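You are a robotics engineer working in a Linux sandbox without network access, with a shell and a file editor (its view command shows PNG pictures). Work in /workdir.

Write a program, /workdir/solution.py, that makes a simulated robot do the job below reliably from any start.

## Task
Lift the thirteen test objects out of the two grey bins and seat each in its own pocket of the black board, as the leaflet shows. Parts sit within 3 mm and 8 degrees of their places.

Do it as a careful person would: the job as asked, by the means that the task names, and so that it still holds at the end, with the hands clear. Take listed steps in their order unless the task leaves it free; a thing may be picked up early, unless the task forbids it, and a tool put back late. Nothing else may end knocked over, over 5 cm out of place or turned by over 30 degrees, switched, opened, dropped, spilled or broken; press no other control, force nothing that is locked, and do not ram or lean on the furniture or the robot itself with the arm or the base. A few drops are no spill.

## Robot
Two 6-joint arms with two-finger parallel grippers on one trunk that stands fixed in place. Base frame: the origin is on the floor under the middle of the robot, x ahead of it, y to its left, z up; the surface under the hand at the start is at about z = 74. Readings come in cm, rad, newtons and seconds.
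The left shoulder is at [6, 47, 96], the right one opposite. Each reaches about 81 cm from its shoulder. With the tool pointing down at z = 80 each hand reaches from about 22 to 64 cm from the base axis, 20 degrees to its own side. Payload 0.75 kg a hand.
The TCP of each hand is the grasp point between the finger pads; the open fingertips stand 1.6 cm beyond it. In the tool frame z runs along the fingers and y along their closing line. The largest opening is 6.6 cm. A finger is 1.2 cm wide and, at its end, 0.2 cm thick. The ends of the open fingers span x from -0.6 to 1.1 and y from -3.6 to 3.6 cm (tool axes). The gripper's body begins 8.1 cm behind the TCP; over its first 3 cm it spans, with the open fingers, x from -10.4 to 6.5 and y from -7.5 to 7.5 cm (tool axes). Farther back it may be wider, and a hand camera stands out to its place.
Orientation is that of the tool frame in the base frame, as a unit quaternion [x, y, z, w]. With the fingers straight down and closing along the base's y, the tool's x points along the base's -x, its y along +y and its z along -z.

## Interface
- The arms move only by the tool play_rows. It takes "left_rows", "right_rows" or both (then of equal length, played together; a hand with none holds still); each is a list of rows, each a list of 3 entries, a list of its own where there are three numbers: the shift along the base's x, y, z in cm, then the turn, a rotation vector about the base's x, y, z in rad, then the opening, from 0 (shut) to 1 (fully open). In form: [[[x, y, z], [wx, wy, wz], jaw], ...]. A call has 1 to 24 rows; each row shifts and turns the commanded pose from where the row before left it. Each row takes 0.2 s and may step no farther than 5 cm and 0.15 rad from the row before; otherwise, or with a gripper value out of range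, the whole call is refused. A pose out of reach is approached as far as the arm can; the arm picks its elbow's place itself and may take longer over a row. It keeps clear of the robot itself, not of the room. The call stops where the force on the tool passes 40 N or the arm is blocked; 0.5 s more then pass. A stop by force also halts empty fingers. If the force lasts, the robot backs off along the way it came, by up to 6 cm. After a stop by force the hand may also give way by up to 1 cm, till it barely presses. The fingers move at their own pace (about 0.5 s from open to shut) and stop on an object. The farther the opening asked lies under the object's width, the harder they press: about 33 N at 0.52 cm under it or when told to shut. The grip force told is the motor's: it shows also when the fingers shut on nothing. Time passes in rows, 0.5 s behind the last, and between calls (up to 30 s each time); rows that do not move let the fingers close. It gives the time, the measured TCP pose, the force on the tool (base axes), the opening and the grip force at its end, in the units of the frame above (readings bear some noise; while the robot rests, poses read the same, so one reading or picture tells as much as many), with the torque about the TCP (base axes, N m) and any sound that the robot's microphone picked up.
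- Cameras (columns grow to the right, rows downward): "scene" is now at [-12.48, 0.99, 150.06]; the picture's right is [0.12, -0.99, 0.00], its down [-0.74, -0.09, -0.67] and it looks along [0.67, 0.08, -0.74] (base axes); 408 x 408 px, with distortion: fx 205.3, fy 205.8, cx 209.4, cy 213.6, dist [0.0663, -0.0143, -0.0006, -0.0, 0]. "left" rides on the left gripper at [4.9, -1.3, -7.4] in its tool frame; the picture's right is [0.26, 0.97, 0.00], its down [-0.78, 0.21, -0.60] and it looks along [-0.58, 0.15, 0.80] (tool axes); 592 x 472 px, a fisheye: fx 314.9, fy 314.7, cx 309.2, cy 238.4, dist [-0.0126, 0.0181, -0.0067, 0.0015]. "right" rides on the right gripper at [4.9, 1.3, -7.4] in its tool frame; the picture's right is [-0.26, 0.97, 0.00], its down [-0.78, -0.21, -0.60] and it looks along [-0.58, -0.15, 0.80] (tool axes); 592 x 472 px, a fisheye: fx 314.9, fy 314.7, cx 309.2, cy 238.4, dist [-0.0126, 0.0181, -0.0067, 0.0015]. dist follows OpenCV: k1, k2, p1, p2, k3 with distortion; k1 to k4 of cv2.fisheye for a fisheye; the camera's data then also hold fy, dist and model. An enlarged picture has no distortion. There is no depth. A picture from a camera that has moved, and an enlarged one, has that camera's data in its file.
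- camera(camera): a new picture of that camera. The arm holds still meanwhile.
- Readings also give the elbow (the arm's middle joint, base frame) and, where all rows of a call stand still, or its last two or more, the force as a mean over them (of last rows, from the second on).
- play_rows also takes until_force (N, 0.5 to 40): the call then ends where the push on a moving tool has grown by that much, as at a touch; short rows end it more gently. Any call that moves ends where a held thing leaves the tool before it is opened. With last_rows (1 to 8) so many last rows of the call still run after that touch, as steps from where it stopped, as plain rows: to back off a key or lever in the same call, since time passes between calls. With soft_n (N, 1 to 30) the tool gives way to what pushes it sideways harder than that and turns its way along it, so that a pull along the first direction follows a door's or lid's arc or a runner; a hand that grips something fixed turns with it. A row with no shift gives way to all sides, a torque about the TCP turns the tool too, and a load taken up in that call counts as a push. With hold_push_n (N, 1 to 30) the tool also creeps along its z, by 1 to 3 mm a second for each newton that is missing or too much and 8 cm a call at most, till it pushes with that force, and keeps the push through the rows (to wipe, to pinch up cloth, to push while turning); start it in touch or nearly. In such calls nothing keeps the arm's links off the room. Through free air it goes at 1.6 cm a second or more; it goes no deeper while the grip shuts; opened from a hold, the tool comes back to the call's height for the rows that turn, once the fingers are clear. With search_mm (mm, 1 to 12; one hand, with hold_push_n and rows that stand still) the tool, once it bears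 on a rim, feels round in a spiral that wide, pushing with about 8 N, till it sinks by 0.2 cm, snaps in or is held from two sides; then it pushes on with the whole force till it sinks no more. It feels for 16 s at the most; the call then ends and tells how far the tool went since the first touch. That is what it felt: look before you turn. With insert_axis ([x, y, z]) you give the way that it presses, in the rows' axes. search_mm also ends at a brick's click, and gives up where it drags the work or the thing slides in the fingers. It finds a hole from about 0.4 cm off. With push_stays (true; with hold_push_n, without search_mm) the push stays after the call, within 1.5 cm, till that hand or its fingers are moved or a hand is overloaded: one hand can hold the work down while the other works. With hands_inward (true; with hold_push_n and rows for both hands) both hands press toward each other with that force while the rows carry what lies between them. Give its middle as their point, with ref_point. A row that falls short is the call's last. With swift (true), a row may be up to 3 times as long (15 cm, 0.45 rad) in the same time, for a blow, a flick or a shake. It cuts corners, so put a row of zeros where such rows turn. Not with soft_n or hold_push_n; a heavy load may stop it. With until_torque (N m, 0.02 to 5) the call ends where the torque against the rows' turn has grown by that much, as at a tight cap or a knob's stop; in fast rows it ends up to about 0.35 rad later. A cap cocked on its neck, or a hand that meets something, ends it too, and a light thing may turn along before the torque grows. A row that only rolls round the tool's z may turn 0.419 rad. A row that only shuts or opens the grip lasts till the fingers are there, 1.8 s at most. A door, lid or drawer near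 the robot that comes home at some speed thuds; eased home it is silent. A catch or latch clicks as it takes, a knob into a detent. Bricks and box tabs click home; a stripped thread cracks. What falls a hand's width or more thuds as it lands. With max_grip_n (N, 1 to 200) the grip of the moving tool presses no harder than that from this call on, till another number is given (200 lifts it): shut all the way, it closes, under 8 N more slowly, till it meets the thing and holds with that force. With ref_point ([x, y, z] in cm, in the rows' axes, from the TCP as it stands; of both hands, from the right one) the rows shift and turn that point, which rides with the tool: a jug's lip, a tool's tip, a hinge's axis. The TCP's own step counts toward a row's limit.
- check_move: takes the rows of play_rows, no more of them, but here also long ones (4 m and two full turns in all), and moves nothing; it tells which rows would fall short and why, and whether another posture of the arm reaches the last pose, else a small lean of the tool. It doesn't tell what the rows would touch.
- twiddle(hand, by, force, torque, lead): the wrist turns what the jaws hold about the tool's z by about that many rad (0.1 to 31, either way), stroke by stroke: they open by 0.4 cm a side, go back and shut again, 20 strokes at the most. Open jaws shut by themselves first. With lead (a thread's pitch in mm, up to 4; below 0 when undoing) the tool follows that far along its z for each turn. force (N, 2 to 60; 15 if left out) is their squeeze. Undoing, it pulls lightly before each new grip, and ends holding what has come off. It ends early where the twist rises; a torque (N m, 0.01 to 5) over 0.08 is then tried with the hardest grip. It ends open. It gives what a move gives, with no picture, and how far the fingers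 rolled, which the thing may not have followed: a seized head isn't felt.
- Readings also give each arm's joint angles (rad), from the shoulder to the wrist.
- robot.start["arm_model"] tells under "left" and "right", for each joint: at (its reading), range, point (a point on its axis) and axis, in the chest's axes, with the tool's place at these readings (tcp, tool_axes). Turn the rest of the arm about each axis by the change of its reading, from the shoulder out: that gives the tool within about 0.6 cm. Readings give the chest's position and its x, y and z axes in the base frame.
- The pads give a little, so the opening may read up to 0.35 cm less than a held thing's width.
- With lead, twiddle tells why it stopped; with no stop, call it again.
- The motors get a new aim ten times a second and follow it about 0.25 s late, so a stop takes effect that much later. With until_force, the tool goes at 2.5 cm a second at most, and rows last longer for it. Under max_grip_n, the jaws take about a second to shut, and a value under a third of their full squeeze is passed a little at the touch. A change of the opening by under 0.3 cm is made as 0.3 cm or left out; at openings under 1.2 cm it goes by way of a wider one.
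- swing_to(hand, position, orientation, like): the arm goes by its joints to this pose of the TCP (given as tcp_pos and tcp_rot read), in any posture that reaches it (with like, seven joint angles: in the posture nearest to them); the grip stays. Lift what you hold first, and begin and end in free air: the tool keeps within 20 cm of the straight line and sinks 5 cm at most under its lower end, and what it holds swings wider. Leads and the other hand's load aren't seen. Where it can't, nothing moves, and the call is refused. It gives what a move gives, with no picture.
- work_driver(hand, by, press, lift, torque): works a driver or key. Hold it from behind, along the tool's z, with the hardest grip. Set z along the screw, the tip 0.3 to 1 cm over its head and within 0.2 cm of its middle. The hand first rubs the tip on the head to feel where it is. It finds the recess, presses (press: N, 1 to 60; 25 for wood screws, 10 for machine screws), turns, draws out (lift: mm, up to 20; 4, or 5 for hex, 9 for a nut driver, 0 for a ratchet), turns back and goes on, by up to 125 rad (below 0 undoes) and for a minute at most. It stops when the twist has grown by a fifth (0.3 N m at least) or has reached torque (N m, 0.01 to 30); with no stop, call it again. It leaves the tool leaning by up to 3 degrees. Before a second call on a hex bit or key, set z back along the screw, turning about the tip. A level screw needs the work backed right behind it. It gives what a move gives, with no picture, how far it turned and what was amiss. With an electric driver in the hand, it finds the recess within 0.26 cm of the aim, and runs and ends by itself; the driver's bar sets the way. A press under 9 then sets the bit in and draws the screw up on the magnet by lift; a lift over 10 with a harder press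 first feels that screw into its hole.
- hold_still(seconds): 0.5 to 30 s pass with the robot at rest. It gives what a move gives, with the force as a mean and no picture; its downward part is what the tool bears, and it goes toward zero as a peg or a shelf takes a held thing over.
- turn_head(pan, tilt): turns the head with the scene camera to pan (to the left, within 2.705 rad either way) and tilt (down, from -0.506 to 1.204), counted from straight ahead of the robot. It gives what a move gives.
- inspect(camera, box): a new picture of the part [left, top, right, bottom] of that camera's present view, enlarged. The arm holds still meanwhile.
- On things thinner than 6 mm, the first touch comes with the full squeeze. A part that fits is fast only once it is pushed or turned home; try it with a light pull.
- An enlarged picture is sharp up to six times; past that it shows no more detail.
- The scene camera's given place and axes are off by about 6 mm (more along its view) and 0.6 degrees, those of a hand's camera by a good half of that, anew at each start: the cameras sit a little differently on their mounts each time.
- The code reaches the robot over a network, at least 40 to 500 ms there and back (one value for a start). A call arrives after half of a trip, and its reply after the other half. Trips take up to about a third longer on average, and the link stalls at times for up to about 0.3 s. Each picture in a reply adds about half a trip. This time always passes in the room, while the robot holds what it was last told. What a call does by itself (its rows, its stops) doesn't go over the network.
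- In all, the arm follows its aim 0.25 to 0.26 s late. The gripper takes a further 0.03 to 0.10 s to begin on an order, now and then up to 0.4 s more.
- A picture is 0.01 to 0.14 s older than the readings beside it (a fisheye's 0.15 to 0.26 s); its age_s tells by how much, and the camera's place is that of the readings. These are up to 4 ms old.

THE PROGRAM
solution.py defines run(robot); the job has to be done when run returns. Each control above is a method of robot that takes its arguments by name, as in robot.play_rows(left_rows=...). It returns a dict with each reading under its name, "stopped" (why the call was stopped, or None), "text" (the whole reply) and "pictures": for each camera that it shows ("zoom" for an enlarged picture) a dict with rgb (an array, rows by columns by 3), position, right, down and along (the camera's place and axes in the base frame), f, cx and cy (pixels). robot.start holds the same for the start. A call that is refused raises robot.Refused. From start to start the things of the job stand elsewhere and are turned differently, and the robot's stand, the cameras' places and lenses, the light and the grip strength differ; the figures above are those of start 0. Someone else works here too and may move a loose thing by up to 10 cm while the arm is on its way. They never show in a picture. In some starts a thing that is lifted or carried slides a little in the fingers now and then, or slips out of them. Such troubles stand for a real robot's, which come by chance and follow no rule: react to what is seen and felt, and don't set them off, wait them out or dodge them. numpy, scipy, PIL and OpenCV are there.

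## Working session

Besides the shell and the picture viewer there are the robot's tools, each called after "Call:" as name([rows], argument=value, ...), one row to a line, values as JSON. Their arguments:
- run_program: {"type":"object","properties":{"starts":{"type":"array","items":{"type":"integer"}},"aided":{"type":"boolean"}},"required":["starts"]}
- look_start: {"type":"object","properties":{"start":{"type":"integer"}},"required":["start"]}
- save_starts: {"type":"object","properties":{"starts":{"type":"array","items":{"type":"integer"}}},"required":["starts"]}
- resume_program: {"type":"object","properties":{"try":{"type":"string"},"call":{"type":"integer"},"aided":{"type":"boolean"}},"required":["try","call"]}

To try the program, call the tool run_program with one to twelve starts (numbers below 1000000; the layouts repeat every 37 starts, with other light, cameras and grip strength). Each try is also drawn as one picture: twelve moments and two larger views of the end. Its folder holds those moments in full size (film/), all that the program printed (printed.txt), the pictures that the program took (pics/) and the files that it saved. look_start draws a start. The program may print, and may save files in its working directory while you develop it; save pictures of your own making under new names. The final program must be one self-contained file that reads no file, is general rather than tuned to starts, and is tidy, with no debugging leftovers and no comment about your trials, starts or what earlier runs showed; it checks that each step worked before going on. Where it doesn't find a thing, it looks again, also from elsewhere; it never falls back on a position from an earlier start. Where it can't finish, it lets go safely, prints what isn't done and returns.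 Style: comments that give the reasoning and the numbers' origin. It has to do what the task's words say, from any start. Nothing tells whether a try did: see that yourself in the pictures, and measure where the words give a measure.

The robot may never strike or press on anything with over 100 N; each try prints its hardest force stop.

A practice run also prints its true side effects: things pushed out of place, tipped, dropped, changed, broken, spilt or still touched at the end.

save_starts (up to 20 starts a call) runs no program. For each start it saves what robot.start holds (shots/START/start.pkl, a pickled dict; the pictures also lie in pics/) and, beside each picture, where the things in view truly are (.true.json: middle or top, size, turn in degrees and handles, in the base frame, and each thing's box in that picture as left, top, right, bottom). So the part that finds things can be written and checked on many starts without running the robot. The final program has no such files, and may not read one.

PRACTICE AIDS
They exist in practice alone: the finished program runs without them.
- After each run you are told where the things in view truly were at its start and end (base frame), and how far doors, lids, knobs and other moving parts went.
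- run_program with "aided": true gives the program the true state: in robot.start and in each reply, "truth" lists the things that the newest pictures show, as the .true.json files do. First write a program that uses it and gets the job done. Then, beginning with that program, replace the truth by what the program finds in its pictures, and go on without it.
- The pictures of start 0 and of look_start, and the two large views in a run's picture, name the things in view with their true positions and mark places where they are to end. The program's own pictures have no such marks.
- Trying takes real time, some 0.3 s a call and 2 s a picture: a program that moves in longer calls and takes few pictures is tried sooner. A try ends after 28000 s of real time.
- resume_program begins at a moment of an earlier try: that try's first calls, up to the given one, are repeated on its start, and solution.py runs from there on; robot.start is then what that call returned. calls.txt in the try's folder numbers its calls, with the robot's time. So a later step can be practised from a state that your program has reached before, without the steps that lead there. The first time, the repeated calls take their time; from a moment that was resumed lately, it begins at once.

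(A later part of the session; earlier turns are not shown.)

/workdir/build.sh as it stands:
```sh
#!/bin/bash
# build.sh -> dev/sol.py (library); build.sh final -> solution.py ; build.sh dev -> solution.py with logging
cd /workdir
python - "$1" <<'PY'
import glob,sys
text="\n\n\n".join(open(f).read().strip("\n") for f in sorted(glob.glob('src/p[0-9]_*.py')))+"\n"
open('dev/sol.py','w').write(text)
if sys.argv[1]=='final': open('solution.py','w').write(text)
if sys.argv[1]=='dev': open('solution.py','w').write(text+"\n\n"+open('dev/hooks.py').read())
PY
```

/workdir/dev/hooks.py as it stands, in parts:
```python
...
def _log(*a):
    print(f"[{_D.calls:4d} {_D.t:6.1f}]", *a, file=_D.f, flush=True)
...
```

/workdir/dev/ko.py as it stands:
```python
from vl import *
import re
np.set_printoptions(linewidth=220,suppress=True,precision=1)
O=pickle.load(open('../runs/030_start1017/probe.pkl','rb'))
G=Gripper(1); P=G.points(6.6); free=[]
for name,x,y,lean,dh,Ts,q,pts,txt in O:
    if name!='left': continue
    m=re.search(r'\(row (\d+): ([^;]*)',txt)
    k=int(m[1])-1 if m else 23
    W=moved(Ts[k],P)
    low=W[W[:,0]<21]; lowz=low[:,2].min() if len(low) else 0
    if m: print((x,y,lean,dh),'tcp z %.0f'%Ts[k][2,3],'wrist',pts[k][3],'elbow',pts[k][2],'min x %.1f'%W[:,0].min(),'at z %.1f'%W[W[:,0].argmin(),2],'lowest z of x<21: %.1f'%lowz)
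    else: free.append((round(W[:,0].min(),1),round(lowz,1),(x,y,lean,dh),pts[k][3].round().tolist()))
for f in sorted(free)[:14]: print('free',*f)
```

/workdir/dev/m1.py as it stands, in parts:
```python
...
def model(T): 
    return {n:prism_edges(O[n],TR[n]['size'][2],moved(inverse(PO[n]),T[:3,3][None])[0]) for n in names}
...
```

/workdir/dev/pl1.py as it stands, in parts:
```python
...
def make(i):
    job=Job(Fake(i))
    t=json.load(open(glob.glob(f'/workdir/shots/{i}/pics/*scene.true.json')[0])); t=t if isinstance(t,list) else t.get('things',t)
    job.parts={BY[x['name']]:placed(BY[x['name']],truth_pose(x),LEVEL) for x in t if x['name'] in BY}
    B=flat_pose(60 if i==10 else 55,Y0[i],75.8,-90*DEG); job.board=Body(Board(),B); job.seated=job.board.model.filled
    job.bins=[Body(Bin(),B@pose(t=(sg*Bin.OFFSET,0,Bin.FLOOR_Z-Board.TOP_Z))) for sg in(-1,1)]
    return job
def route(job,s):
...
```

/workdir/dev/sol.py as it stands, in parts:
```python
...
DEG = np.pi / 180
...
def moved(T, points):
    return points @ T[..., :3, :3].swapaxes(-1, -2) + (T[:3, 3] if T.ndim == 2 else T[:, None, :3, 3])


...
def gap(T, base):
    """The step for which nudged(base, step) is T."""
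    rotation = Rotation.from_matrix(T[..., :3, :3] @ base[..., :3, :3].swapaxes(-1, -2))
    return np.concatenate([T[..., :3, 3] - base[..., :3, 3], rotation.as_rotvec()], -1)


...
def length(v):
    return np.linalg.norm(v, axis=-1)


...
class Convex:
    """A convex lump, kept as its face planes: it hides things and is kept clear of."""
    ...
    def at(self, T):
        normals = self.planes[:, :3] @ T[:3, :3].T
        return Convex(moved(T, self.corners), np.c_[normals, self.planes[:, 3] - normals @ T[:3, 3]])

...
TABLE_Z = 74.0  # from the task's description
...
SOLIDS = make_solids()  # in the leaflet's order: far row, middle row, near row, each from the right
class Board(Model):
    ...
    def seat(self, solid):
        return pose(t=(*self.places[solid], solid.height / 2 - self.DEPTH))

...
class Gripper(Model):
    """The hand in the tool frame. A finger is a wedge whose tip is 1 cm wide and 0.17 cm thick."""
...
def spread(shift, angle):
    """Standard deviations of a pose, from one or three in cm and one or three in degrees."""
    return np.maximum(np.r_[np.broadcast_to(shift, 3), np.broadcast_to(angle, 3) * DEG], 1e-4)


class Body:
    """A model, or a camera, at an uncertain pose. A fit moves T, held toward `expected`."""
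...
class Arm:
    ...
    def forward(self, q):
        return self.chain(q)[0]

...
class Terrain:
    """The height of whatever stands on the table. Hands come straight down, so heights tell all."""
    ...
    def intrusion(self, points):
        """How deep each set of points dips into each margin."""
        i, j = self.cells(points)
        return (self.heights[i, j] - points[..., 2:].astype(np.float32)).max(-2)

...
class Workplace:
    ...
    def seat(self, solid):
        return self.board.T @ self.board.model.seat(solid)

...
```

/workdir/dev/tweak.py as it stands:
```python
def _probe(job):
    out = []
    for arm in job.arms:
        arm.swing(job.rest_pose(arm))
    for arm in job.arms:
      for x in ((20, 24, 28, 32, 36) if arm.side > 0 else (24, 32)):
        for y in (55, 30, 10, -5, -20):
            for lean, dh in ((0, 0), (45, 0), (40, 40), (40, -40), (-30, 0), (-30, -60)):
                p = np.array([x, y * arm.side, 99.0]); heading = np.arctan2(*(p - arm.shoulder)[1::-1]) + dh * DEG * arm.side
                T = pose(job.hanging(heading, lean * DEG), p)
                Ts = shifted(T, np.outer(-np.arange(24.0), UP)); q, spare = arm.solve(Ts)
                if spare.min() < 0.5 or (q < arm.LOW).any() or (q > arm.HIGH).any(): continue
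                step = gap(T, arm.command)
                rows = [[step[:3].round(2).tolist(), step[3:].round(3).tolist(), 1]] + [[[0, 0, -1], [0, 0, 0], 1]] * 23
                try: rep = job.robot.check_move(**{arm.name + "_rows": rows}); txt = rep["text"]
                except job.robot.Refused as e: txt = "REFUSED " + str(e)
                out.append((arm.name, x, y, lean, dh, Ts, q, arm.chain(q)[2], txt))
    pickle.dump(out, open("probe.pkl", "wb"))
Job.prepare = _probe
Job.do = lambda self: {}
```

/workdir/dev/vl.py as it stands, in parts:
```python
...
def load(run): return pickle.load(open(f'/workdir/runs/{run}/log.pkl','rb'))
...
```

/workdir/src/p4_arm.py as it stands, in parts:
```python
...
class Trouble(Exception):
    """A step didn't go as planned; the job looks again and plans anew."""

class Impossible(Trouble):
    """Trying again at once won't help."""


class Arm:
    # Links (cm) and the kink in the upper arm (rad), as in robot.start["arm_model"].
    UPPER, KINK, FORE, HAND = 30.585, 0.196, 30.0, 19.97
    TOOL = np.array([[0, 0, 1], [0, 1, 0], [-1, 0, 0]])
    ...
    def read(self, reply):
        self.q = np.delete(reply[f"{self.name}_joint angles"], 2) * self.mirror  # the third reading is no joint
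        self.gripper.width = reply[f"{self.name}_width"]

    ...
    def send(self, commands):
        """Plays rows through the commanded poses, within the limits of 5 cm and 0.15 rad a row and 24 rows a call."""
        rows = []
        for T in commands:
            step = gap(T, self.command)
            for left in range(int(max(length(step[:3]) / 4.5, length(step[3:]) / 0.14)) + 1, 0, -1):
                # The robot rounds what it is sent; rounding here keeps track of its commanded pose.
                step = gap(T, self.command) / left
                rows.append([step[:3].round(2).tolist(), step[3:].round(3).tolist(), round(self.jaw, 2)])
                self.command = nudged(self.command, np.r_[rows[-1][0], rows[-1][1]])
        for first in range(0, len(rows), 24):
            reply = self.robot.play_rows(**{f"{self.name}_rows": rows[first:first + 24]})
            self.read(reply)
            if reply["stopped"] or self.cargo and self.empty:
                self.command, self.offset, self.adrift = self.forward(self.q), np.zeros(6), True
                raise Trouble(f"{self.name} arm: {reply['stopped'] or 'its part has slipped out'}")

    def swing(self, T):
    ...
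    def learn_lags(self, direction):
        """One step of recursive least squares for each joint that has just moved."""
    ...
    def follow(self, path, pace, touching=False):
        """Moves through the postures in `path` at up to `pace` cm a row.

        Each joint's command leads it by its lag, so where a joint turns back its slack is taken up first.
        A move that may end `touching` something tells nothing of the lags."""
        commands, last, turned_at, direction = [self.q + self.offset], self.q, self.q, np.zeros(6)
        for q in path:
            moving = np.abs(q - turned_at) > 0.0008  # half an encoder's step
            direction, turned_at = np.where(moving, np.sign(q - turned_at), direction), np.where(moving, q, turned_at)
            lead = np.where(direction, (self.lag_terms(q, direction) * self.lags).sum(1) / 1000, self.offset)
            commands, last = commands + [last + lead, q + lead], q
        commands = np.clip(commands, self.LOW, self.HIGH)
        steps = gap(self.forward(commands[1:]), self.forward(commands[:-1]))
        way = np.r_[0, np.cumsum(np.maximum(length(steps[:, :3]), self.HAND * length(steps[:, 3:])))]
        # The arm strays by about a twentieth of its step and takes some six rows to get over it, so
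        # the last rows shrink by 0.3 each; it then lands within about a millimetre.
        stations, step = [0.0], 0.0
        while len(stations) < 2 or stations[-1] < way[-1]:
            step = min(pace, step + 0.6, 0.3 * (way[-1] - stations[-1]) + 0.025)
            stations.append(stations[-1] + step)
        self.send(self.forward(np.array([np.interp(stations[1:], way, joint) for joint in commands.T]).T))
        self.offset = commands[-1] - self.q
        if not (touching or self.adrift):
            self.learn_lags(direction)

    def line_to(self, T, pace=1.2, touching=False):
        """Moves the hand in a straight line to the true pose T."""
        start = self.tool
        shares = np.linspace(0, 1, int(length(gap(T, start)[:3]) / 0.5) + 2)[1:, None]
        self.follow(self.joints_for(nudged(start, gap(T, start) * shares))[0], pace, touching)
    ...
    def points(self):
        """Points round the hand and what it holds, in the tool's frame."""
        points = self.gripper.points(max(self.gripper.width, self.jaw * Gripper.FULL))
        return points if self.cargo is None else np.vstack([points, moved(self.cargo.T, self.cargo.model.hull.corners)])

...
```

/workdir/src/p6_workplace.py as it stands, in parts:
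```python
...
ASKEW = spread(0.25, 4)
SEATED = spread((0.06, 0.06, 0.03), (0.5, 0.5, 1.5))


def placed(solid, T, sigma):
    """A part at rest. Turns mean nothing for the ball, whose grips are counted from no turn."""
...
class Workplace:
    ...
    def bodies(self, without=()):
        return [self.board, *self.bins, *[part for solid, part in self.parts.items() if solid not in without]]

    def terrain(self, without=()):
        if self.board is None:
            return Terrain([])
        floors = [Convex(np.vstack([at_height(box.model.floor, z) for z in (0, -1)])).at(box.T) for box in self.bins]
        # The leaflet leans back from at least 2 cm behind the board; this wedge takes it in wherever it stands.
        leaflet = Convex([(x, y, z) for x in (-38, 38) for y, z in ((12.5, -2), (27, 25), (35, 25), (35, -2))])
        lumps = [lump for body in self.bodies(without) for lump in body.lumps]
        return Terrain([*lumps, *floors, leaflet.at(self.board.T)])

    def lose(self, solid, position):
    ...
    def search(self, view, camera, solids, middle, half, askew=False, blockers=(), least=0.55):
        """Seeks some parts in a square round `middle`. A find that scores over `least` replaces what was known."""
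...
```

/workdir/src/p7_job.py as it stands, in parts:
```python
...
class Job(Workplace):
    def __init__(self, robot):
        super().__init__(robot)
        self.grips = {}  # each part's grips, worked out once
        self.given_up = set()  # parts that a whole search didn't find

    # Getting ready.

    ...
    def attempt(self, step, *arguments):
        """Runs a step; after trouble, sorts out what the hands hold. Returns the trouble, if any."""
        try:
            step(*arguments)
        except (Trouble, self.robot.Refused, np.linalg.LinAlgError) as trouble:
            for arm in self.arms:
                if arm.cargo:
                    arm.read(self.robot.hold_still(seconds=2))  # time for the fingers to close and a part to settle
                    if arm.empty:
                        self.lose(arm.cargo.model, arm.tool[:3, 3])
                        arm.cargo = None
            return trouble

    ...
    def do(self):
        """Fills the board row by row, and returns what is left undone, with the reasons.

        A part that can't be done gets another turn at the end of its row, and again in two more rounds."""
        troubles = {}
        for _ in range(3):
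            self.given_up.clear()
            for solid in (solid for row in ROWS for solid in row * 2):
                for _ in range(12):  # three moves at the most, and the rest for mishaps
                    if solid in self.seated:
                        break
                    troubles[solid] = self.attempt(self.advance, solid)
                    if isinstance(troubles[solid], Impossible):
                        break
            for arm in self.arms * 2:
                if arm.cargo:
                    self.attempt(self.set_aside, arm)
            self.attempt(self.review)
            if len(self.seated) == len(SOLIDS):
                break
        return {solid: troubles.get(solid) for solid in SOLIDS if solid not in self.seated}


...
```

```bash
cd /workdir/dev; python ko.py 2>&1 | cut -c1-170 | head -70; sed -n '/^class Gripper/,$p' ../src/p2_models.py
```

```text
(20, 55, 0, 0) tcp z 84 wrist [ 20.  55. 104.] elbow [  2.6  45.1 126.3] min x 14.0 at z 91.3 lowest z of x<21: 82.3
(20, 55, -30, 0) tcp z 84 wrist [ 28.7  60.  101.3] elbow [ 13.2  51.1 125.4] min x 16.9 at z 82.9 lowest z of x<21: 82.4
(20, 55, -30, -60) tcp z 84 wrist [ 28.6  50.  101.3] elbow [ 11.8  47.8 126. ] min x 16.9 at z 82.9 lowest z of x<21: 82.4
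(20, 30, 0, 0) tcp z 84 wrist [ 20.  30. 104.] elbow [  7.4  45.3 126.5] min x 12.6 at z 91.3 lowest z of x<21: 82.3
(20, 30, -30, 0) tcp z 84 wrist [ 26.3  22.3 101.3] elbow [ 13.9  37.5 124. ] min x 15.1 at z 91.6 lowest z of x<21: 82.4
(20, 30, -30, -60) tcp z 84 wrist [ 16.5  20.7 101.3] elbow [  9.7  37.8 124.9] min x 10.4 at z 91.4 lowest z of x<21: 82.4
(20, 10, 0, 0) tcp z 84 wrist [ 20.  10. 104.] elbow [ 11.6  32.3 122.2] min x 12.1 at z 91.3 lowest z of x<21: 82.3
(20, 10, 40, 40) tcp z 84 wrist [ 8.8 16.3 99.3] elbow [  7.2  33.8 123.6] min x 3.1 at z 99.4 lowest z of x<21: 82.1
(20, 10, 40, -40) tcp z 85 wrist [ 24.2  22.1 100.3] elbow [ 13.3  37.  124. ] min x 13.8 at z 92.3 lowest z of x<21: 83.1
(20, 10, -30, 0) tcp z 84 wrist [ 23.5   0.7 101.3] elbow [ 14.2  25.2 115.8] min x 13.5 at z 91.6 lowest z of x<21: 82.4
(20, 10, -30, -60) tcp z 84 wrist [ 13.7   2.3 101.3] elbow [  9.5  26.5 118.4] min x 7.6 at z 90.1 lowest z of x<21: 82.4
(20, -5, 0, 0) tcp z 84 wrist [ 20.  -5. 104.] elbow [ 12.6  22.6 113.2] min x 12.1 at z 91.3 lowest z of x<21: 82.3
(20, -5, 40, 40) tcp z 84 wrist [ 9.5  2.4 99.3] elbow [  7.7  25.8 118. ] min x 3.7 at z 99.4 lowest z of x<21: 82.1
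(20, -5, 40, -40) tcp z 85 wrist [ 25.4   6.6 100.3] elbow [ 15.   28.2 118.4] min x 14.3 at z 92.3 lowest z of x<21: 83.1
(20, -20, 45, 0) tcp z 85 wrist [17.1 -6.2 99.1] elbow [ 11.5  20.8 110.9] min x 10.8 at z 90.2 lowest z of x<21: 83.2
(24, 30, -30, -60) tcp z 81 wrist [21.7 20.3 98.3] elbow [ 13.2  34.8 123.1] min x 15.0 at z 88.4 lowest z of x<21: 79.4
(24, 10, 0, 0) tcp z 79 wrist [24. 10. 99.] elbow [ 14.5  29.6 119.6] min x 16.1 at z 86.3 lowest z of x<21: 77.3
(24, 10, 40, 40) tcp z 81 wrist [12.3 15.2 96.3] elbow [  9.2  30.8 121.7] min x 6.6 at z 96.4 lowest z of x<21: 80.7
(24, 10, 40, -40) tcp z 76 wrist [27.1 22.5 91.3] elbow [ 19.3  31.5 118.8] min x 17.4 at z 83.3 lowest z of x<21: 74.1
(24, 10, -30, -60) tcp z 81 wrist [18.4  1.7 98.3] elbow [ 12.1  24.9 116.3] min x 12.7 at z 87.1 lowest z of x<21: 80.1
(24, -5, 0, 0) tcp z 79 wrist [24. -5. 99.] elbow [ 14.9  21.3 110.1] min x 16.1 at z 86.3 lowest z of x<21: 77.3
(24, -5, 40, 40) tcp z 81 wrist [13.   1.6 96.3] elbow [  9.5  24.  115.9] min x 7.2 at z 96.4 lowest z of x<21: 80.4
(24, -20, 45, 0) tcp z 82 wrist [20.3 -6.4 96.1] elbow [ 13.2  20.  108.5] min x 14.4 at z 87.2 lowest z of x<21: 80.2
(28, 30, 40, 40) tcp z 80 wrist [15.2 29.5 95.3] elbow [ 11.5  36.6 124.2] min x 10.4 at z 95.4 lowest z of x<21: 81.4
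(28, 10, 40, 40) tcp z 80 wrist [15.9 14.2 95.3] elbow [ 11.2  29.6 120.6] min x 10.4 at z 95.4 lowest z of x<21: 81.4
free 10.9 77.4 (28, -5, 40, 40) [17.0, 1.0, 91.0]
free 14.2 78.8 (32, 10, 40, 40) [20.0, 13.0, 91.0]
free 14.2 79.5 (32, 30, 40, 40) [19.0, 28.0, 91.0]
free 14.5 79.5 (32, 55, 40, -40) [20.0, 60.0, 91.0]
free 14.6 79.5 (32, -5, 40, 40) [20.0, 0.0, 91.0]
free 17.0 74.8 (24, 30, 0, 0) [24.0, 30.0, 96.0]
free 17.8 77.8 (28, 10, -30, -60) [23.0, 1.0, 93.0]
free 17.9 74.4 (24, 10, -30, 0) [28.0, 1.0, 93.0]
free 18.0 74.1 (24, -5, 40, -40) [29.0, 7.0, 91.0]
free 18.1 76.7 (24, 55, 0, 0) [24.0, 55.0, 96.0]
free 18.1 77.4 (28, -20, 45, 0) [24.0, -7.0, 90.0]
free 18.2 88.8 (36, 10, 40, 40) [23.0, 12.0, 91.0]
free 18.2 88.8 (36, 30, 40, 40) [23.0, 28.0, 91.0]
free 18.4 88.8 (36, -5, 40, 40) [24.0, -1.0, 91.0]
class Gripper(Model):
    """The hand in the tool frame. A finger is a wedge whose tip is 1 cm wide and 0.17 cm thick."""

    name = "fingers"
    FULL, TIP_Z = 6.6, 1.72
    PAD = np.array([0.3, 0, 1.0])  # the point between the pads that is put on a pinch
    # Cuts across a finger: z, the span in x, and the span outward from the pad.
    CUTS = np.array([(TIP_Z, -0.17, 0.83, 0.0, 0.17), (-3.6, -2.0, 1.9, 0.49, 2.5), (-4.6, -2.7, 2.65, 0.58, 2.75),
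                     (-5.4, -2.7, 2.65, 0.65, 2.75), (-6.0, -2.0, 2.0, 0.7, 2.75), (-7.6, -2.0, 2.0, 0.7, 2.75)])

    def __init__(self, side):
        self.width = self.FULL
        self.finger = self.corners(self.CUTS)
        self.pieces = [(sign, Convex(self.finger[a:b].reshape(-1, 3) * [1, sign, 1]))
                       for sign in (1, -1) for a, b in ((0, 2), (1, 6))]
        # The rail, the hand camera, the bracket on the other side, and the motor up to the wrist.
        y0, y1 = -1.3 * side - 1.3, -1.3 * side + 1.3
        self.body = np.vstack([self.skin(self.corners(cuts), 1.2) for cuts in (
            [(-7.3, -2.6, 2.6, -7.5, 7.5), (-10, -2.6, 2.6, -7.5, 7.5)],
            [(-6.0, 3.9, 4.6, y0, y1), (-7.3, 3.2, 6.5, y0, y1), (-10, 3.2, 6.5, y0, y1)],
            [(-8.6, -11.2, -3, -2.5, 2.5), (-13.5, -11.2, -3, -2.5, 2.5)])]
            + [self.skin(self.corners([(-13, -3.5, 3.5, -3.5, 3.5), (-23, -3.5, 3.5, -3.5, 3.5)]), 5)])
        self.finger_skin = np.vstack([self.skin(self.finger[:2], 0.5), self.skin(self.finger[1:], 1.0)])

    @staticmethod
    def corners(cuts):
        return np.array([[(x0, y0, z), (x1, y0, z), (x1, y1, z), (x0, y1, z)] for z, x0, x1, y0, y1 in cuts])

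    @staticmethod
    def skin(cuts, step):
        """Points about `step` apart round a stack of four-cornered cuts."""
        points = []
        for a, b in zip(cuts[:-1], cuts[1:]):
            for share in np.linspace(0, 1, int(abs(b[0, 2] - a[0, 2]) / step) + 2):
                loop = a + (b - a) * share
                points += [loop, along_lines(loop, np.roll(loop, -1, 0), 1.6 * step)[0]]
        return np.vstack(points)

    def points(self, width):
        """Points round the hand, for one opening or a stack of them."""
        finger = self.finger_skin + np.multiply.outer(width, [[0, 0.5, 0]])
        body = np.broadcast_to(self.body, np.shape(width) + self.body.shape)
        return np.concatenate([finger, finger * [1, -1, 1], body], -2)

    @property
    def lumps(self):
        return [piece.at(pose(t=(0, sign * self.width / 2, 0))) for sign, piece in self.pieces]

    def edges(self, eye, step):
        """The three lines that outline each open finger's end in the hand camera."""
        tip, root = self.finger[0], self.finger[1]
        points, directions, line = along_lines(np.array([tip[2], tip[1], tip[0]]),
                                               np.array([tip[2] + 0.65 * (root[2] - tip[2]), tip[0], root[0]]), step)
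        outward = np.array([(1, 1, 0), (0, -1, 1), (-1, -1, 0)])[line]
        return np.vstack([edge_samples(eye, (points + [0, self.width / 2, 0]) * mirror, directions * mirror,
                                       outward * mirror, DARKER) for mirror in ([1, 1, 1], [1, -1, 1])])
```

```bash
cd /workdir; cat dev/pl1.py; echo ----; cat dev/pl4.py; echo ----; cat dev/dr.py; grep -n "out of reach" runs/029_start1015/log.txt | head -3 | cut -c1-400
```

```text
from vl import *
import glob,json
class Fake:
    def __init__(s,i): s.start=pickle.load(open(f'/workdir/shots/{i}/start.pkl','rb'))
Y0=[5,5,0,10,5,5,-5,10,5,5,5,-5]
def desc(arm,T):
    q,sp=arm.joints_for(T); return '%s l%3.0f sp%4.1f q2 %.3f'%(arm.name[0],np.degrees(np.arcsin(-T[2,0])),sp,q[1])
def make(i):
    job=Job(Fake(i))
    t=json.load(open(glob.glob(f'/workdir/shots/{i}/pics/*scene.true.json')[0])); t=t if isinstance(t,list) else t.get('things',t)
    job.parts={BY[x['name']]:placed(BY[x['name']],truth_pose(x),LEVEL) for x in t if x['name'] in BY}
    B=flat_pose(60 if i==10 else 55,Y0[i],75.8,-90*DEG); job.board=Body(Board(),B); job.seated=job.board.model.filled
    job.bins=[Body(Bin(),B@pose(t=(sg*Bin.OFFSET,0,Bin.FLOOR_Z-Board.TOP_Z))) for sg in(-1,1)]
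    return job
def route(job,s):
    txt=''; t0=time.time()
    for k in range(4):
        plan,(c,arm,g,T)=job.choose(job.plans(s),lambda p:p.first_grip(job.parts[s].T))
        if c>=HOPELESS: txt+=' HOPELESS'; break
        arm.cargo=Body(s,inverse(plan.grips.tools[g])); arm.gripper.width=plan.grips.widths[g]
        c2,place,T2=plan.destination(arm); is_seat=length(place[:2,3]-job.seat(s)[:2,3])<2
        txt+=' | %.0f w%.2f g%.1f %s'%(c,plan.grips.widths[g],plan.grips.costs[g],desc(arm,T))+(' -> %.0f %s t%.0f'%(c2,desc(arm,T2),np.degrees(np.arccos(min(abs(place[2,2]),1)))) if is_seat else ' z%.1f'%place[2,2])
        job.parts[s]=placed(s,place,LEVEL); arm.cargo=None
        if is_seat: break
    return '%-8s %.0fs'%(s.name[:8],time.time()-t0)+txt
if __name__=='__main__':
  for i in map(int,sys.argv[1:]):
    job=make(i); print('== layout',i)
    for s in SOLIDS:
        print(route(job,s)); job.parts[s]=Body(s,job.seat(s)); job.seated.add(s)
----
from pl1 import *
s=SOLIDS[0]
for i in map(int,sys.argv[1:]):
    job=make(i); print(i,Y0[i],route(job,s).replace('w4.8','w4.8'))
----
import sys,re,glob
for run in sorted(glob.glob(f'/workdir/runs/{sys.argv[1]}*')):
    print('==',run[-9:],end='')
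    for l in open(run+'/log.txt'):
        t=l[14:].strip()
        if t.startswith('DROP'): print('\n',l[1:5],t[5:13],re.search(r'row (\S+)',t)[1],'z',t.split(',')[-1].strip(' ]')[:4],end=': ')
        elif t.startswith('search') and not re.search(r'for \d',t):
            m=re.search(r"\[\('(.*?)', (\[.*?\]), (.*?)\)\]",t)
            print((m[1][:4]+m[2].replace(' ','')+m[3]+('A' if 'True' in t else '')+' ') if m else '.',end='')
        elif t.startswith('TROUBLE') and 'emulated' not in t: print('<'+t[8:].replace('the ','')[:45]+'>',end=' ')
        elif t.startswith(('SET ASIDE','NOT SEATED','review DOUBT','REFUSED','Traceback')): print('<'+t[:22]+'>',end=' ')
        elif ' 0.00 -> ' in t: print('g',end=' ')
        elif t.startswith('SEATED'): print('S',end=' ')
    print()
484:[ 453 1069.6]   !! play_rows None {'left hand out of reach, approached as far as the arm can': "row 3 (row 3: the arm would meet the robot's body; short by 0.8 cm and 0.0 rad)"}
487:[ 455 1072.1]   !! play_rows None {'left hand out of reach, approached as far as the arm can': "row 6 (row 6: the arm would meet the robot's body; short by 0.5 cm and 0.0 rad)"}
490:[ 457 1075.8]   !! play_rows None {'left hand out of reach, approached as far as the arm can': "row 12 (row 12: the arm would meet the robot's body; short by 0.4 cm and 0.0 rad)"}
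```

```bash
cd /workdir; cat runs/*/log.txt | grep '!!' | sed -E 's/^\[[^]]*\] *//; s/[0-9]+(\.[0-9]+)?/N/g' | cut -c1-200 | sort | uniq -c | sort -rn | head -20; grep -l "out of reach" runs/*/log.txt
cd dev; cat > er.py <<'E'
from vl import *
import glob
A={}
class Fake:
    def __init__(s): s.start=pickle.load(open('/workdir/shots/0/start.pkl','rb'))
arms={n:Arm(Fake(),n) for n in('left','right')}
E=[]
for f in sorted(glob.glob('../runs/02[0-8]*/data.pkl')):
    D=pickle.load(open(f,'rb'))
    for r in D:
        if r['kind']=='move':
            a=arms[r['arm']]; e=gap(a.forward(r['q']),a.forward(r['goal']))
            E.append((length(e[:3]),length(e[3:])/DEG,r['pace'],f[8:22],not r['offset'].any()))
for pace in (2.6,1.2,0.4):
    S=sorted([e for e in E if e[2]==pace and not e[4]],reverse=True); print(pace,len(S),[(round(s[0],2),round(s[1],1),s[3]) for s in S[:8]])
E
python er.py
```

```text
    620 !! play_rows stopped in row N (left hand): the force on the tool passed its limit at N N (the readings are from after the stop); the commanded pose is now the measured one {}
     87 !! check_move None {'every row is in reach': ''}
      7 !! play_rows None {'left hand out of reach, approached as far as the arm can': "row N (row N: the arm would meet the robot's body; short by N cm and N rad)"}
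      5 !! play_rows stopped in row N (right hand): the held thing left the tool; the commanded pose is now the measured one {}
      5 !! play_rows stopped in row N (right hand): the force on the tool passed its limit at N N (the readings are from after the stop); the commanded pose is now the measured one {}
      1 !! play_rows stopped in row N (left hand): the held thing left the tool; the commanded pose is now the measured one {}
runs/029_start1015/log.txt
runs/029_start1017/log.txt
2.6 2325 [(np.float64(0.81), np.float64(0.7), '023_start121/d'), (np.float64(0.71), np.float64(0.9), '024_start1002/'), (np.float64(0.7), np.float64(0.8), '024_start1005/'), (np.float64(0.69), np.float64(1.2), '024_start1009/'), (np.float64(0.66), np.float64(0.6), '024_start1004/'), (np.float64(0.66), np.float64(0.7), '020_start12/da'), (np.float64(0.6), np.float64(0.4), '020_start13/da'), (np.float64(0.57), np.float64(0.7), '024_start1009/')]
1.2 4268 [(np.float64(2.8), np.float64(2.9), '028_start1012/'), (np.float64(2.46), np.float64(2.6), '028_start1013/'), (np.float64(2.29), np.float64(2.5), '028_start1013/'), (np.float64(2.26), np.float64(2.6), '028_start1014/'), (np.float64(2.24), np.float64(2.5), '028_start1012/'), (np.float64(2.16), np.float64(2.1), '028_start1012/'), (np.float64(2.1), np.float64(2.6), '028_start1014/'), (np.float64(1.81), np.float64(2.2), '028_start1013/')]
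0.4 1453 [(np.float64(0.95), np.float64(0.9), '022_start20/da'), (np.float64(0.94), np.float64(1.1), '024_start1005/'), (np.float64(0.89), np.float64(1.1), '022_start18/da'), (np.float64(0.88), np.float64(0.7), '024_start1000/'), (np.float64(0.84), np.float64(0.8), '028_start1014/'), (np.float64(0.82), np.float64(0.8), '022_start21/da'), (np.float64(0.81), np.float64(0.7), '028_start1012/'), (np.float64(0.8), np.float64(0.7), '022_start53/da')]
```

```bash
cd /workdir; cp -r src dev/src_ctx7; python - <<'E'
import re
def sub(f,a,b):
    s=open(f).read(); assert s.count(a)==1,(f,a,s.count(a)); open(f,'w').write(s.replace(a,b))
f='src/p4_arm.py'
sub(f,'''class Impossible(Trouble):
    """Trying again at once won't help."""
''','''class Impossible(Trouble):
    """Trying again at once won't help."""


class Blocked(Trouble):
    """An arm met something, or fell short for another reason."""
''')
sub(f,'''            if reply["stopped"] or self.cargo and self.empty:
                self.command, self.offset, self.adrift = self.forward(self.q), np.zeros(6), True
                raise Trouble(f"{self.name} arm: {reply['stopped'] or 'its part has slipped out'}")
''','''            slipped = self.cargo and self.empty or "left the tool" in (reply["stopped"] or "")
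            if slipped or reply["stopped"] or "out of reach" in reply["text"]:
                self.command, self.offset, self.adrift = self.forward(self.q), np.zeros(6), True
                if slipped:
                    raise Trouble(f"a part slipped out of the {self.name} hand")
                raise Blocked(f"the {self.name} arm {reply['stopped'] or 'was sent out of its reach'}")
''')
sub(f,'''        if not (touching or self.adrift):
            self.learn_lags(direction)
''','''        if not (touching or self.adrift):
            # A free move ends within 1 cm of its goal, but so soft an arm can be held back without a stop by force.
            if length(gap(self.forward(self.q), self.forward(np.clip(last, self.LOW, self.HIGH)))[:3]) > 2:
                self.adrift = True
                raise Blocked(f"the {self.name} arm is held back")
            self.learn_lags(direction)
''')
f='src/p6_workplace.py'
sub(f,'''        lumps = [lump for body in self.bodies(without) for lump in body.lumps]
        return Terrain([*lumps, *floors, leaflet.at(self.board.T)])
''','''        lumps = [lump for body in self.bodies(without) for lump in body.lumps]
        return Terrain([*lumps, *floors, leaflet.at(self.board.T), ROBOT_BASE])
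''')
sub(f,'''SEATED = spread((0.06, 0.06, 0.03), (0.5, 0.5, 1.5))
''','''SEATED = spread((0.06, 0.06, 0.03), (0.5, 0.5, 1.5))
# The beam that the arms stand on, with the room that check_move says the robot keeps round it.
ROBOT_BASE = Convex([(x, y, z) for x in (5, 21.5) for y in (-62, 62) for z in (TABLE_Z, 83)])
''')
f='src/p7_job.py'
sub(f,'''        self.given_up = set()  # parts that a whole search didn't find
''','''        self.given_up = set()  # parts that a whole search didn't find
        self.blocks_left = 10  # an arm that is blocked so often no longer knows the room, and had better stop
''')
sub(f,'''        except (Trouble, self.robot.Refused, np.linalg.LinAlgError) as trouble:
            for arm in self.arms:
''','''        except (Trouble, self.robot.Refused, np.linalg.LinAlgError) as trouble:
            self.blocks_left -= isinstance(trouble, Blocked)
            for arm in self.arms:
''')
sub(f,'''                    if solid in self.seated:
                        break
''','''                    if solid in self.seated or self.blocks_left <= 0:
                        break
''')
sub(f,'''            if len(self.seated) == len(SOLIDS):
''','''            if len(self.seated) == len(SOLIDS) or self.blocks_left <= 0:
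''')
E
./build.sh; cd dev; cat > ko2.py <<'E'
from vl import *
import re
O=pickle.load(open('../runs/030_start1017/probe.pkl','rb'))
ter=Terrain([ROBOT_BASE]); ter0=Terrain([])
for name,x,y,lean,dh,Ts,q,pts,txt in O:
    P=Gripper(1 if name=='left' else -1).points(6.6)
    m=re.search(r'\(row (\d+): ([^;]*)',txt)
    I=ter.intrusion(moved(Ts,P))[:,0]
    if m:
        k=int(m[1])-1
        if I[k]<0.7: print('stop not covered',name,(x,y,lean,dh),k,round(float(I[k]),2),m[2][:50])
print('done')
E
python ko2.py
```

```text
stop not covered left (20, 55, -30, 0) 15 0.62 the arm would meet the robot's body
stop not covered left (20, 55, -30, -60) 15 0.62 the arm would meet the robot's body
stop not covered left (20, 30, -30, 0) 15 0.62 the arm would meet the robot's body
stop not covered left (20, 30, -30, -60) 15 0.62 the arm would meet the robot's body
stop not covered left (20, 10, 40, -40) 14 -0.1 the arm would meet the robot's body
stop not covered left (20, 10, -30, 0) 15 0.62 the arm would meet the robot's body
stop not covered left (20, 10, -30, -60) 15 0.62 the arm would meet the robot's body
stop not covered left (20, -5, 40, -40) 14 -0.1 the arm would meet the robot's body
stop not covered left (20, -20, 45, 0) 14 -0.15 the arm would meet the robot's body
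done
```

View /workdir/start0/pics/000_scene.png

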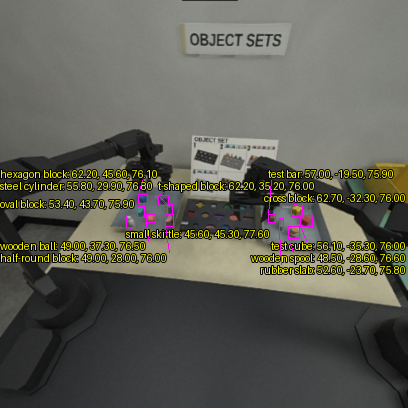

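```bash
cd /workdir; python - <<'E'
f='src/p6_workplace.py'; s=open(f).read()
s=s.replace("# The beam that the arms stand on, with the room that check_move says the robot keeps round it.","# The robot's own base, with the room that it keeps round it according to check_move.").replace("(TABLE_Z, 83)","(TABLE_Z, 83.5)")
open(f,'w').write(s)
E
./build.sh; cd dev; cat > pl6.py <<'E'
import sys
from pl1 import *
import sol
far=Convex([(x,y,z) for x in(5,6) for y in(-62,-61) for z in(60,61)]); base=sol.ROBOT_BASE
for i in map(int,sys.argv[1:]):
    out=[]
    for b in (base,far):
        sol.ROBOT_BASE=b; job=make(i); o=[]
        for s in SOLIDS:
            o.append(route(job,s).split('|',1)[-1]); job.parts[s]=Body(s,job.seat(s)); job.seated.add(s)
        out.append(o)
    print('layout',i,'diffs',sum(a!=b for a,b in zip(*out)),flush=True)
    for s,a,b in zip(SOLIDS,*out):
        if a!=b: print(' ',s.name,'\n  new',a,'\n  old',b)
E
(python pl6.py 0 3 1 > /tmp/a.txt 2>&1 &  python pl6.py 6 10 2 > /tmp/b.txt 2>&1; wait); cat /tmp/a.txt /tmp/b.txt
```

```text
layout 0 diffs 0
layout 3 diffs 1
  oval block 
  new  20 w2.80 g0.0 l l -5 sp 8.6 q2 0.796 z1.0 | 16 w4.69 g4.5 r l 50 sp 2.8 q2 1.086 -> 10 r l 54 sp 0.8 q2 1.182 t4 
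  old  20 w2.80 g0.0 l l -5 sp 8.6 q2 0.796 z1.0 | 16 w4.69 g4.5 r l 55 sp 4.4 q2 1.036 -> 9 r l 59 sp 1.0 q2 1.174 t4
layout 1 diffs 0
layout 6 diffs 0
layout 10 diffs 0
layout 2 diffs 0
```

```bash
cd /workdir; python - <<'E'
f='src/p6_workplace.py'; s=open(f).read()
s=s.replace("Convex([(x, y, z) for x in (5, 21.5) for y in (-62, 62) for z in (TABLE_Z, 83.5)])","Convex([(x, y, z) for y in (-62, 62) for x, z in ((5, 74), (5, 83), (19.5, 83), (21.5, 79), (21.5, 74))])")
open(f,'w').write(s)
E
./build.sh; cd dev; python ko2.py; (python pl6.py 3 4 5 > /tmp/a.txt 2>&1 &  python pl6.py 7 11 8 > /tmp/b.txt 2>&1; wait); cat /tmp/a.txt /tmp/b.txt; awk 'length>120' ../dev/sol.py
```

```text
stop not covered left (20, 55, -30, 0) 15 0.62 the arm would meet the robot's body
stop not covered left (20, 55, -30, -60) 15 0.62 the arm would meet the robot's body
stop not covered left (20, 30, -30, 0) 15 0.62 the arm would meet the robot's body
stop not covered left (20, 30, -30, -60) 15 0.62 the arm would meet the robot's body
stop not covered left (20, 10, 40, -40) 14 -0.1 the arm would meet the robot's body
stop not covered left (20, 10, -30, 0) 15 0.62 the arm would meet the robot's body
stop not covered left (20, 10, -30, -60) 15 0.62 the arm would meet the robot's body
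stop not covered left (20, -5, 40, -40) 14 -0.1 the arm would meet the robot's body
stop not covered left (20, -20, 45, 0) 14 -0.15 the arm would meet the robot's body
done
layout 3 diffs 1
  oval block 
  new  20 w2.80 g0.0 l l -5 sp 8.6 q2 0.796 z1.0 | 16 w4.69 g4.5 r l 50 sp 2.8 q2 1.086 -> 10 r l 54 sp 0.8 q2 1.182 t4 
  old  20 w2.80 g0.0 l l -5 sp 8.6 q2 0.796 z1.0 | 16 w4.69 g4.5 r l 55 sp 4.4 q2 1.036 -> 9 r l 59 sp 1.0 q2 1.174 t4
layout 4 diffs 0
layout 5 diffs 0
layout 7 diffs 0
layout 11 diffs 0
layout 8 diffs 0
```

```bash
cd /workdir; cp dev/tweak.py dev/tweak_keepout.py; cat > dev/tweak_drop2.py <<'E'
_rng = np.random.default_rng(int(time.time()))
_dropped = []
if not hasattr(Arm, "_init0"): Arm._init0 = Arm.__init__
class _Dropper:
    def __init__(s, r, arm): s.r, s.arm = r, arm
    def __getattr__(s, name): return getattr(s.r, name)
    def play_rows(s, **kw):
        (key, rows), = kw.items(); arm = s.arm
        if arm.cargo and len(rows) > 8 and _dropped.count(arm.cargo.model) < 2 and _rng.random() < (0.7 if len(rows) > 20 else 0.05):
            _dropped.append(arm.cargo.model); k = int(_rng.integers(len(rows) // 4, 3 * len(rows) // 4))
            opened = round(min(1, (arm.gripper.width + 1.2) / 6.6), 2)
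            s.r.play_rows(**{key: rows[:k] + [[r[0], r[1], opened] for r in rows[k:k + 3]]})
            rep = s.r.play_rows(**{key: [[[0, 0, 0], [0, 0, 0], 0]]})
            _log("DROP", arm.cargo.model.name, f"row {k}/{len(rows)} at", rep[arm.name + "_tcp_pos"])
            return dict(rep, stopped="emulated: the held thing left the tool")
        return s.r.play_rows(**kw)
def _init(self, robot, name):
    Arm._init0(self, robot, name); self.robot = _Dropper(robot, self)
Arm.__init__ = _init
E
cp dev/tweak_drop2.py dev/tweak.py; sed -i "s/'emulated' not in t/'slipped out' not in t/" dev/dr.py; ./build.sh dev
```

```text
(no output)
```

Call:
run_program(starts=[1015,1017,1039,1018], aided=true)

```text
start 1015: the program ran to its end; ended at 2470 s after 912 calls; force stops 0; side effects: none; picture: runs/031_start1015/film.png
truly, at the start (base frame, cm): cross block middle [62.7, -31.2, 76.0], turned 74.0 degrees; small skittle middle [59.7, 47.4, 77.6], turned -80.0 degrees; triangle block middle [48.8, -27.4, 76.0], turned -177.0 degrees; oval block middle [51.7, 32.2, 75.9], turned -87.0 degrees; test cube middle [54.5, -28.2, 76.0], turned 9.0 degrees; wooden spool middle [47.6, -36.0, 76.6], turned -138.0 degrees; t-shaped block middle [59.0, 34.2, 76.0], turned -82.0 degrees; wooden ball middle [44.9, 48.6, 76.5], turned -6.0 degrees; test bar middle [53.7, -19.5, 75.9], turned 146.0 degrees; steel cylinder middle [52.6, 41.0, 76.8], turned 27.0 degrees; half-round block middle [62.2, 40.1, 76.0], turned 25.0 degrees; hexagon block middle [51.3, 47.5, 76.1], turned -130.0 degrees; rubber slab middle [55.4, -36.6, 75.8], turned -49.0 degrees
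truly, at the end (base frame, cm): cross block middle [62.1, 15.4, 76.2], turned -180.0 degrees; small skittle middle [62.0, 8.4, 77.8], turned -90.0 degrees; triangle block middle [62.6, 1.6, 76.2], turned -90.0 degrees; oval block middle [62.0, -5.5, 76.1], turned -91.0 degrees; test cube middle [55.1, 19.1, 76.2], turned -8.0 degrees; wooden spool middle [55.0, 12.0, 76.8], turned 59.0 degrees; t-shaped block middle [54.3, 5.0, 76.2], turned -90.0 degrees; wooden ball middle [55.0, -1.9, 76.7], turned -154.0 degrees; test bar middle [55.0, -9.0, 76.1], turned -91.0 degrees; steel cylinder middle [49.3, 24.2, 75.0], turned -90.0 degrees; half-round block middle [47.2, 8.7, 76.9], turned -55.0 degrees; hexagon block middle [48.1, 1.5, 76.3], turned -31.0 degrees; rubber slab middle [47.9, -5.5, 76.0], turned 90.0 degrees
Not done: the half-round block isn't in its pocket (no grip takes the half-round block to its pocket).
Not done: the steel cylinder isn't in its pocket (no grip takes the steel cylinder to its pocket).

start 1017: the program ran to its end; ended at 1630 s after 644 calls; force stops 0; side effects: none; picture: runs/031_start1017/film.png
truly, at the start (base frame, cm): cross block middle [65.0, -36.4, 76.0], turned 98.0 degrees; small skittle middle [55.9, 40.8, 77.6], turned 152.0 degrees; triangle block middle [50.9, -32.1, 76.0], turned -168.0 degrees; oval block middle [49.5, 38.2, 75.9], turned -47.0 degrees; test cube middle [63.2, -23.6, 76.0], turned -118.0 degrees; wooden spool middle [56.4, -25.8, 76.6], turned -180.0 degrees; t-shaped block middle [52.4, 31.0, 76.0], turned -142.0 degrees; wooden ball middle [65.8, 47.0, 76.5], turned 38.0 degrees; test bar middle [48.8, -19.6, 75.9], turned -172.0 degrees; steel cylinder middle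 [64.4, 39.0, 76.8], turned -144.0 degrees; half-round block middle [58.9, 34.4, 76.0], turned 102.0 degrees; hexagon block middle [51.8, 48.1, 76.1], turned 69.0 degrees; rubber slab middle [57.9, -34.5, 75.8], turned -89.0 degrees
truly, at the end (base frame, cm): cross block middle [62.0, 15.4, 76.2], turned -90.0 degrees; small skittle middle [57.3, 24.0, 75.3], turned -92.0 degrees; triangle block middle [62.6, 1.4, 76.2], turned -90.0 degrees; oval block middle [61.9, -5.5, 76.1], turned -89.0 degrees; test cube middle [55.0, 19.0, 76.2], turned -1.0 degrees; wooden spool middle [54.9, 11.9, 76.8], turned 72.0 degrees; t-shaped block middle [54.2, 5.0, 76.2], turned -89.0 degrees; wooden ball middle [55.0, -2.0, 76.7], turned -88.0 degrees; test bar middle [55.0, -9.1, 76.1], turned -90.0 degrees; steel cylinder middle [48.0, 15.5, 77.0], turned -74.0 degrees; half-round block middle [48.2, 8.4, 76.2], turned -90.0 degrees; hexagon block middle [48.0, 1.5, 76.3], turned -30.0 degrees; rubber slab middle [48.0, -5.5, 76.0], turned -89.0 degrees
Not done: the small skittle isn't in its pocket (no grip takes the small skittle to its pocket).

start 1039: the program ran to its end; ended at 2561 s after 908 calls; force stops 0; side effects: none; picture: runs/031_start1039/film.png
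truly, at the start (base frame, cm): cross block middle [49.4, -16.3, 76.0], turned 73.0 degrees; small skittle middle [62.6, 41.4, 77.6], turned 174.0 degrees; triangle block middle [51.9, -24.9, 76.0], turned -80.0 degrees; oval block middle [56.7, 45.3, 75.9], turned -112.0 degrees; test cube middle [59.8, -23.6, 76.0], turned -179.0 degrees; wooden spool middle [49.4, -31.0, 76.6], turned -81.0 degrees; t-shaped block middle [56.7, 38.2, 76.0], turned 125.0 degrees; wooden ball middle [50.1, 37.0, 76.5], turned 176.0 degrees; test bar middle [57.8, -15.6, 75.9], turned 43.0 degrees; steel cylinder middle [44.2, 36.4, 76.8], turned 115.0 degrees; half-round block middle [64.2, 34.6, 76.0], turned -20.0 degrees; hexagon block middle [50.6, 51.4, 76.1], turned 83.0 degrees; rubber slab middle [55.4, -32.3, 75.8], turned -158.0 degrees
truly, at the end (base frame, cm): cross block middle [62.0, 20.5, 76.2], turned -91.0 degrees; small skittle middle [62.0, 13.5, 77.8], turned -106.0 degrees; triangle block middle [62.6, 6.6, 76.2], turned -90.0 degrees; oval block middle [62.0, -0.5, 76.1], turned -92.0 degrees; test cube middle [55.0, 24.0, 76.2], turned 179.0 degrees; wooden spool middle [55.0, 17.0, 76.8], turned 38.0 degrees; t-shaped block middle [54.2, 9.9, 76.2], turned -90.0 degrees; wooden ball middle [55.2, 3.0, 76.7], turned 16.0 degrees; test bar middle [54.9, -4.1, 76.1], turned -90.0 degrees; steel cylinder middle [48.0, 20.5, 77.0], turned -137.0 degrees; half-round block middle [48.2, 13.6, 76.2], turned -90.0 degrees; hexagon block middle [47.9, 6.5, 76.3], turned 90.0 degrees; rubber slab middle [52.8, 1.0, 77.4], turned 107.0 degrees
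Not done: the t-shaped block isn't in its pocket (the t-shaped block can't be found).
Not done: the rubber slab isn't in its pocket (no grip takes the rubber slab to its pocket).

start 1018: the program ran to its end; ended at 2270 s after 785 calls; force stops 0; side effects: none; picture: runs/031_start1018/film.png
truly, at the start (base frame, cm): cross block middle [59.8, -33.7, 76.0], turned -127.0 degrees; small skittle middle [63.1, 45.5, 77.6], turned -119.0 degrees; triangle block middle [49.6, -29.7, 76.0], turned -68.0 degrees; oval block middle [51.6, 40.1, 75.9], turned -175.0 degrees; test cube middle [56.0, -20.6, 76.0], turned -161.0 degrees; wooden spool middle [65.1, -19.4, 76.6], turned -92.0 degrees; t-shaped block middle [57.1, 31.4, 76.0], turned 99.0 degrees; wooden ball middle [51.5, 48.4, 76.5], turned -24.0 degrees; test bar middle [47.5, -22.1, 75.9], turned -31.0 degrees; steel cylinder middle [51.7, 34.6, 76.8], turned 32.0 degrees; half-round block middle [58.7, 38.1, 76.0], turned -152.0 degrees; hexagon block middle [45.6, 41.3, 76.1], turned 88.0 degrees; rubber slab middle [47.4, -37.7, 75.8], turned 63.0 degrees
truly, at the end (base frame, cm): cross block middle [61.9, 15.6, 76.2], turned -180.0 degrees; small skittle middle [62.0, 8.5, 77.8], turned 170.0 degrees; triangle block middle [27.4, -17.4, 75.0], turned 163.0 degrees; oval block middle [62.0, -5.5, 76.1], turned 88.0 degrees; test cube middle [55.0, 18.9, 76.2], turned -90.0 degrees; wooden spool middle [55.0, 12.0, 76.8], turned -58.0 degrees; t-shaped block middle [54.2, 4.9, 76.2], turned -90.0 degrees; wooden ball middle [55.0, -1.8, 76.7], turned -150.0 degrees; test bar middle [54.9, -9.0, 76.1], turned 90.0 degrees; steel cylinder middle [47.9, 15.5, 77.0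], turned 121.0 degrees; half-round block middle [48.1, 8.5, 76.2], turned 90.0 degrees; hexagon block middle [47.9, 1.5, 76.3], turned 30.0 degrees; rubber slab middle [45.4, -19.3, 75.1], turned -99.0 degrees
Not done: the triangle block isn't in its pocket (no grip takes the triangle block to its pocket).
Not done: the rubber slab isn't in its pocket (no grip takes the rubber slab to its pocket).
```

```bash
cd /workdir; for r in 017 018 020 022 023 024; do for d in runs/${r}_*; do n=$(grep -c "TROUBLE.*\(left the tool\|slipped\)" $d/log.txt); [ $n -gt 0 ] && echo $d $n $(grep -B0 "TROUBLE.*\(left the tool\|slipped\)" $d/log.txt | cut -c1-60); done; done; for d in runs/031*; do echo $d $(grep -c DROP $d/log.txt); done; python dev/dr.py 031 | cut -c1-260 | grep -v ': [^<]*$' 
```

```text
runs/017_start40 1 [ 479 1103.3] TROUBLE the left arm was stopped: stopped in r
runs/023_start24 1 [ 55 135.7] TROUBLE the right arm was stopped: stopped in
runs/024_start1009 2 [ 69 184.7] TROUBLE right arm: stopped in row 5 (right han -- [ 328 886.6] TROUBLE right arm: stopped in row 10 (right ha
runs/031_start1015 18
runs/031_start1017 15
runs/031_start1018 16
runs/031_start1039 18
== start1015g 
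  153 small sk 12/24 z 81.4: smal[57.1,10.9,77.1]0.0 g g S .<cross block isn't where it was> cros[58.8,-24.7,76.0]1.0 g g 
  662 hexagon  17/24 z 83.6: hexa[52.7,14.4,77.5]-0.01 <no grip takes hexagon block to its pocket> hexa[50.7,14.4,77.5]-0.01 g 
  691 half-rou 16/24 z 84.8: ......................................<half-round block can't be found> g 
  753 steel cy 11/24 z 86.0: stee[49.0,23.9,75.0]0.0 <no grip takes steel cylinder to its pocket> <grip planned for hexagon block no longer suit> g g S <half-round block can't be found> <no grip takes steel cylinder to its pocket> <review DOUBT wooden sp> <NOT
  904 half-rou 15/24 z 80.4: .half[46.7,8.1,76.7]0.42A <no grip takes half-round block to its pocket> <no grip takes steel cylinder to its pocket> <no grip takes half-round block to its pocket> <no grip takes steel cylinder to its pocket> 
== start1017oval[45.8,43.6,75.9]1.0 <grip planned for oval block no longer suits> g 
  169 small sk 13/24 z 81.0: smal[56.6,24.1,75.3]0.0 <no grip takes small skittle to its pocket> g 
  206 cross bl 14/24 z 80.3: cros[38.4,-9.1,76.2]0.0 g g S <no grip takes small skittle to its pocket> g 
  599 half-rou 4/12 z 78.5: S g S <no grip takes small skittle to its pocket> <no grip takes small skittle to its pocket> <no grip takes small skittle to its pocket> <no grip takes small skittle to its pocket> 
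== start1018g g oval[42.7,10.7,75.5]1.0 g g 
   94 oval blo 13/24 z 80.6: oval[55.8,0.0,77.3]1.0 g S tria[55.1,-31.1,76.0]1.0 <grip planned for triangle block no longer sui> g 
  139 triangle 11/24 z 83.1: tria[43.9,-14.9,75.6]1.0 tria[35.9,-13.6,75.6]1.0 <grip planned for triangle block no longer sui> .<triangle block isn't where it was> tria[44.2,-15.4,75.6]1.0 tria[43.5,-18.8,75.7]0.0 <grip planned for triangle block no longer sui
  216 cross bl 6/24 z 84.7: cros[49.9,-20.3,76.5]-0.0 g g S <no grip takes triangle block to its pocket> ...g 
  568 rubber s 11/24 z 82.6: .....................rubb[44.4,-21.1,75.1]-0.0 <no grip takes rubber slab to its pocket> g 
  693 half-rou 12/24 z 78.4: half[41.8,16.7,75.0]-0.0 g g g S .g S <no grip takes rubber slab to its pocket> <no grip takes triangle block to its pocket> <no grip takes triangle block to its pocket> <no grip takes rubber slab to its pocket> <no grip takes rubb
== start1039g 
  393 t-shaped 3/10 z 80.1: ..t-sh[53.1,9.3,77.4]1.0 .<t-shaped block isn't where it was> ......................................<t-shaped block can't be found> g 
  570 test cub 14/24 z 78.9: test[37.6,0.8,75.6]1.0 g S <t-shaped block can't be found> g 
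  616 rubber s 15/24 z 80.7: ......rubb[73.7,-5.1,76.5]-0.0 <no grip takes rubber slab to its pocket> g 
  729 steel cy 17/24 z 81.9: .stee[37.2,15.3,75.1]0.02A g S <no grip takes rubber slab to its pocket> <review DOUBT steel cyl> <NOT SEATED steel cylin> <steel cylinder isn't in its pocket> ......................................stee[48.3,21.8,76.8]0.0 <t-shaped
```

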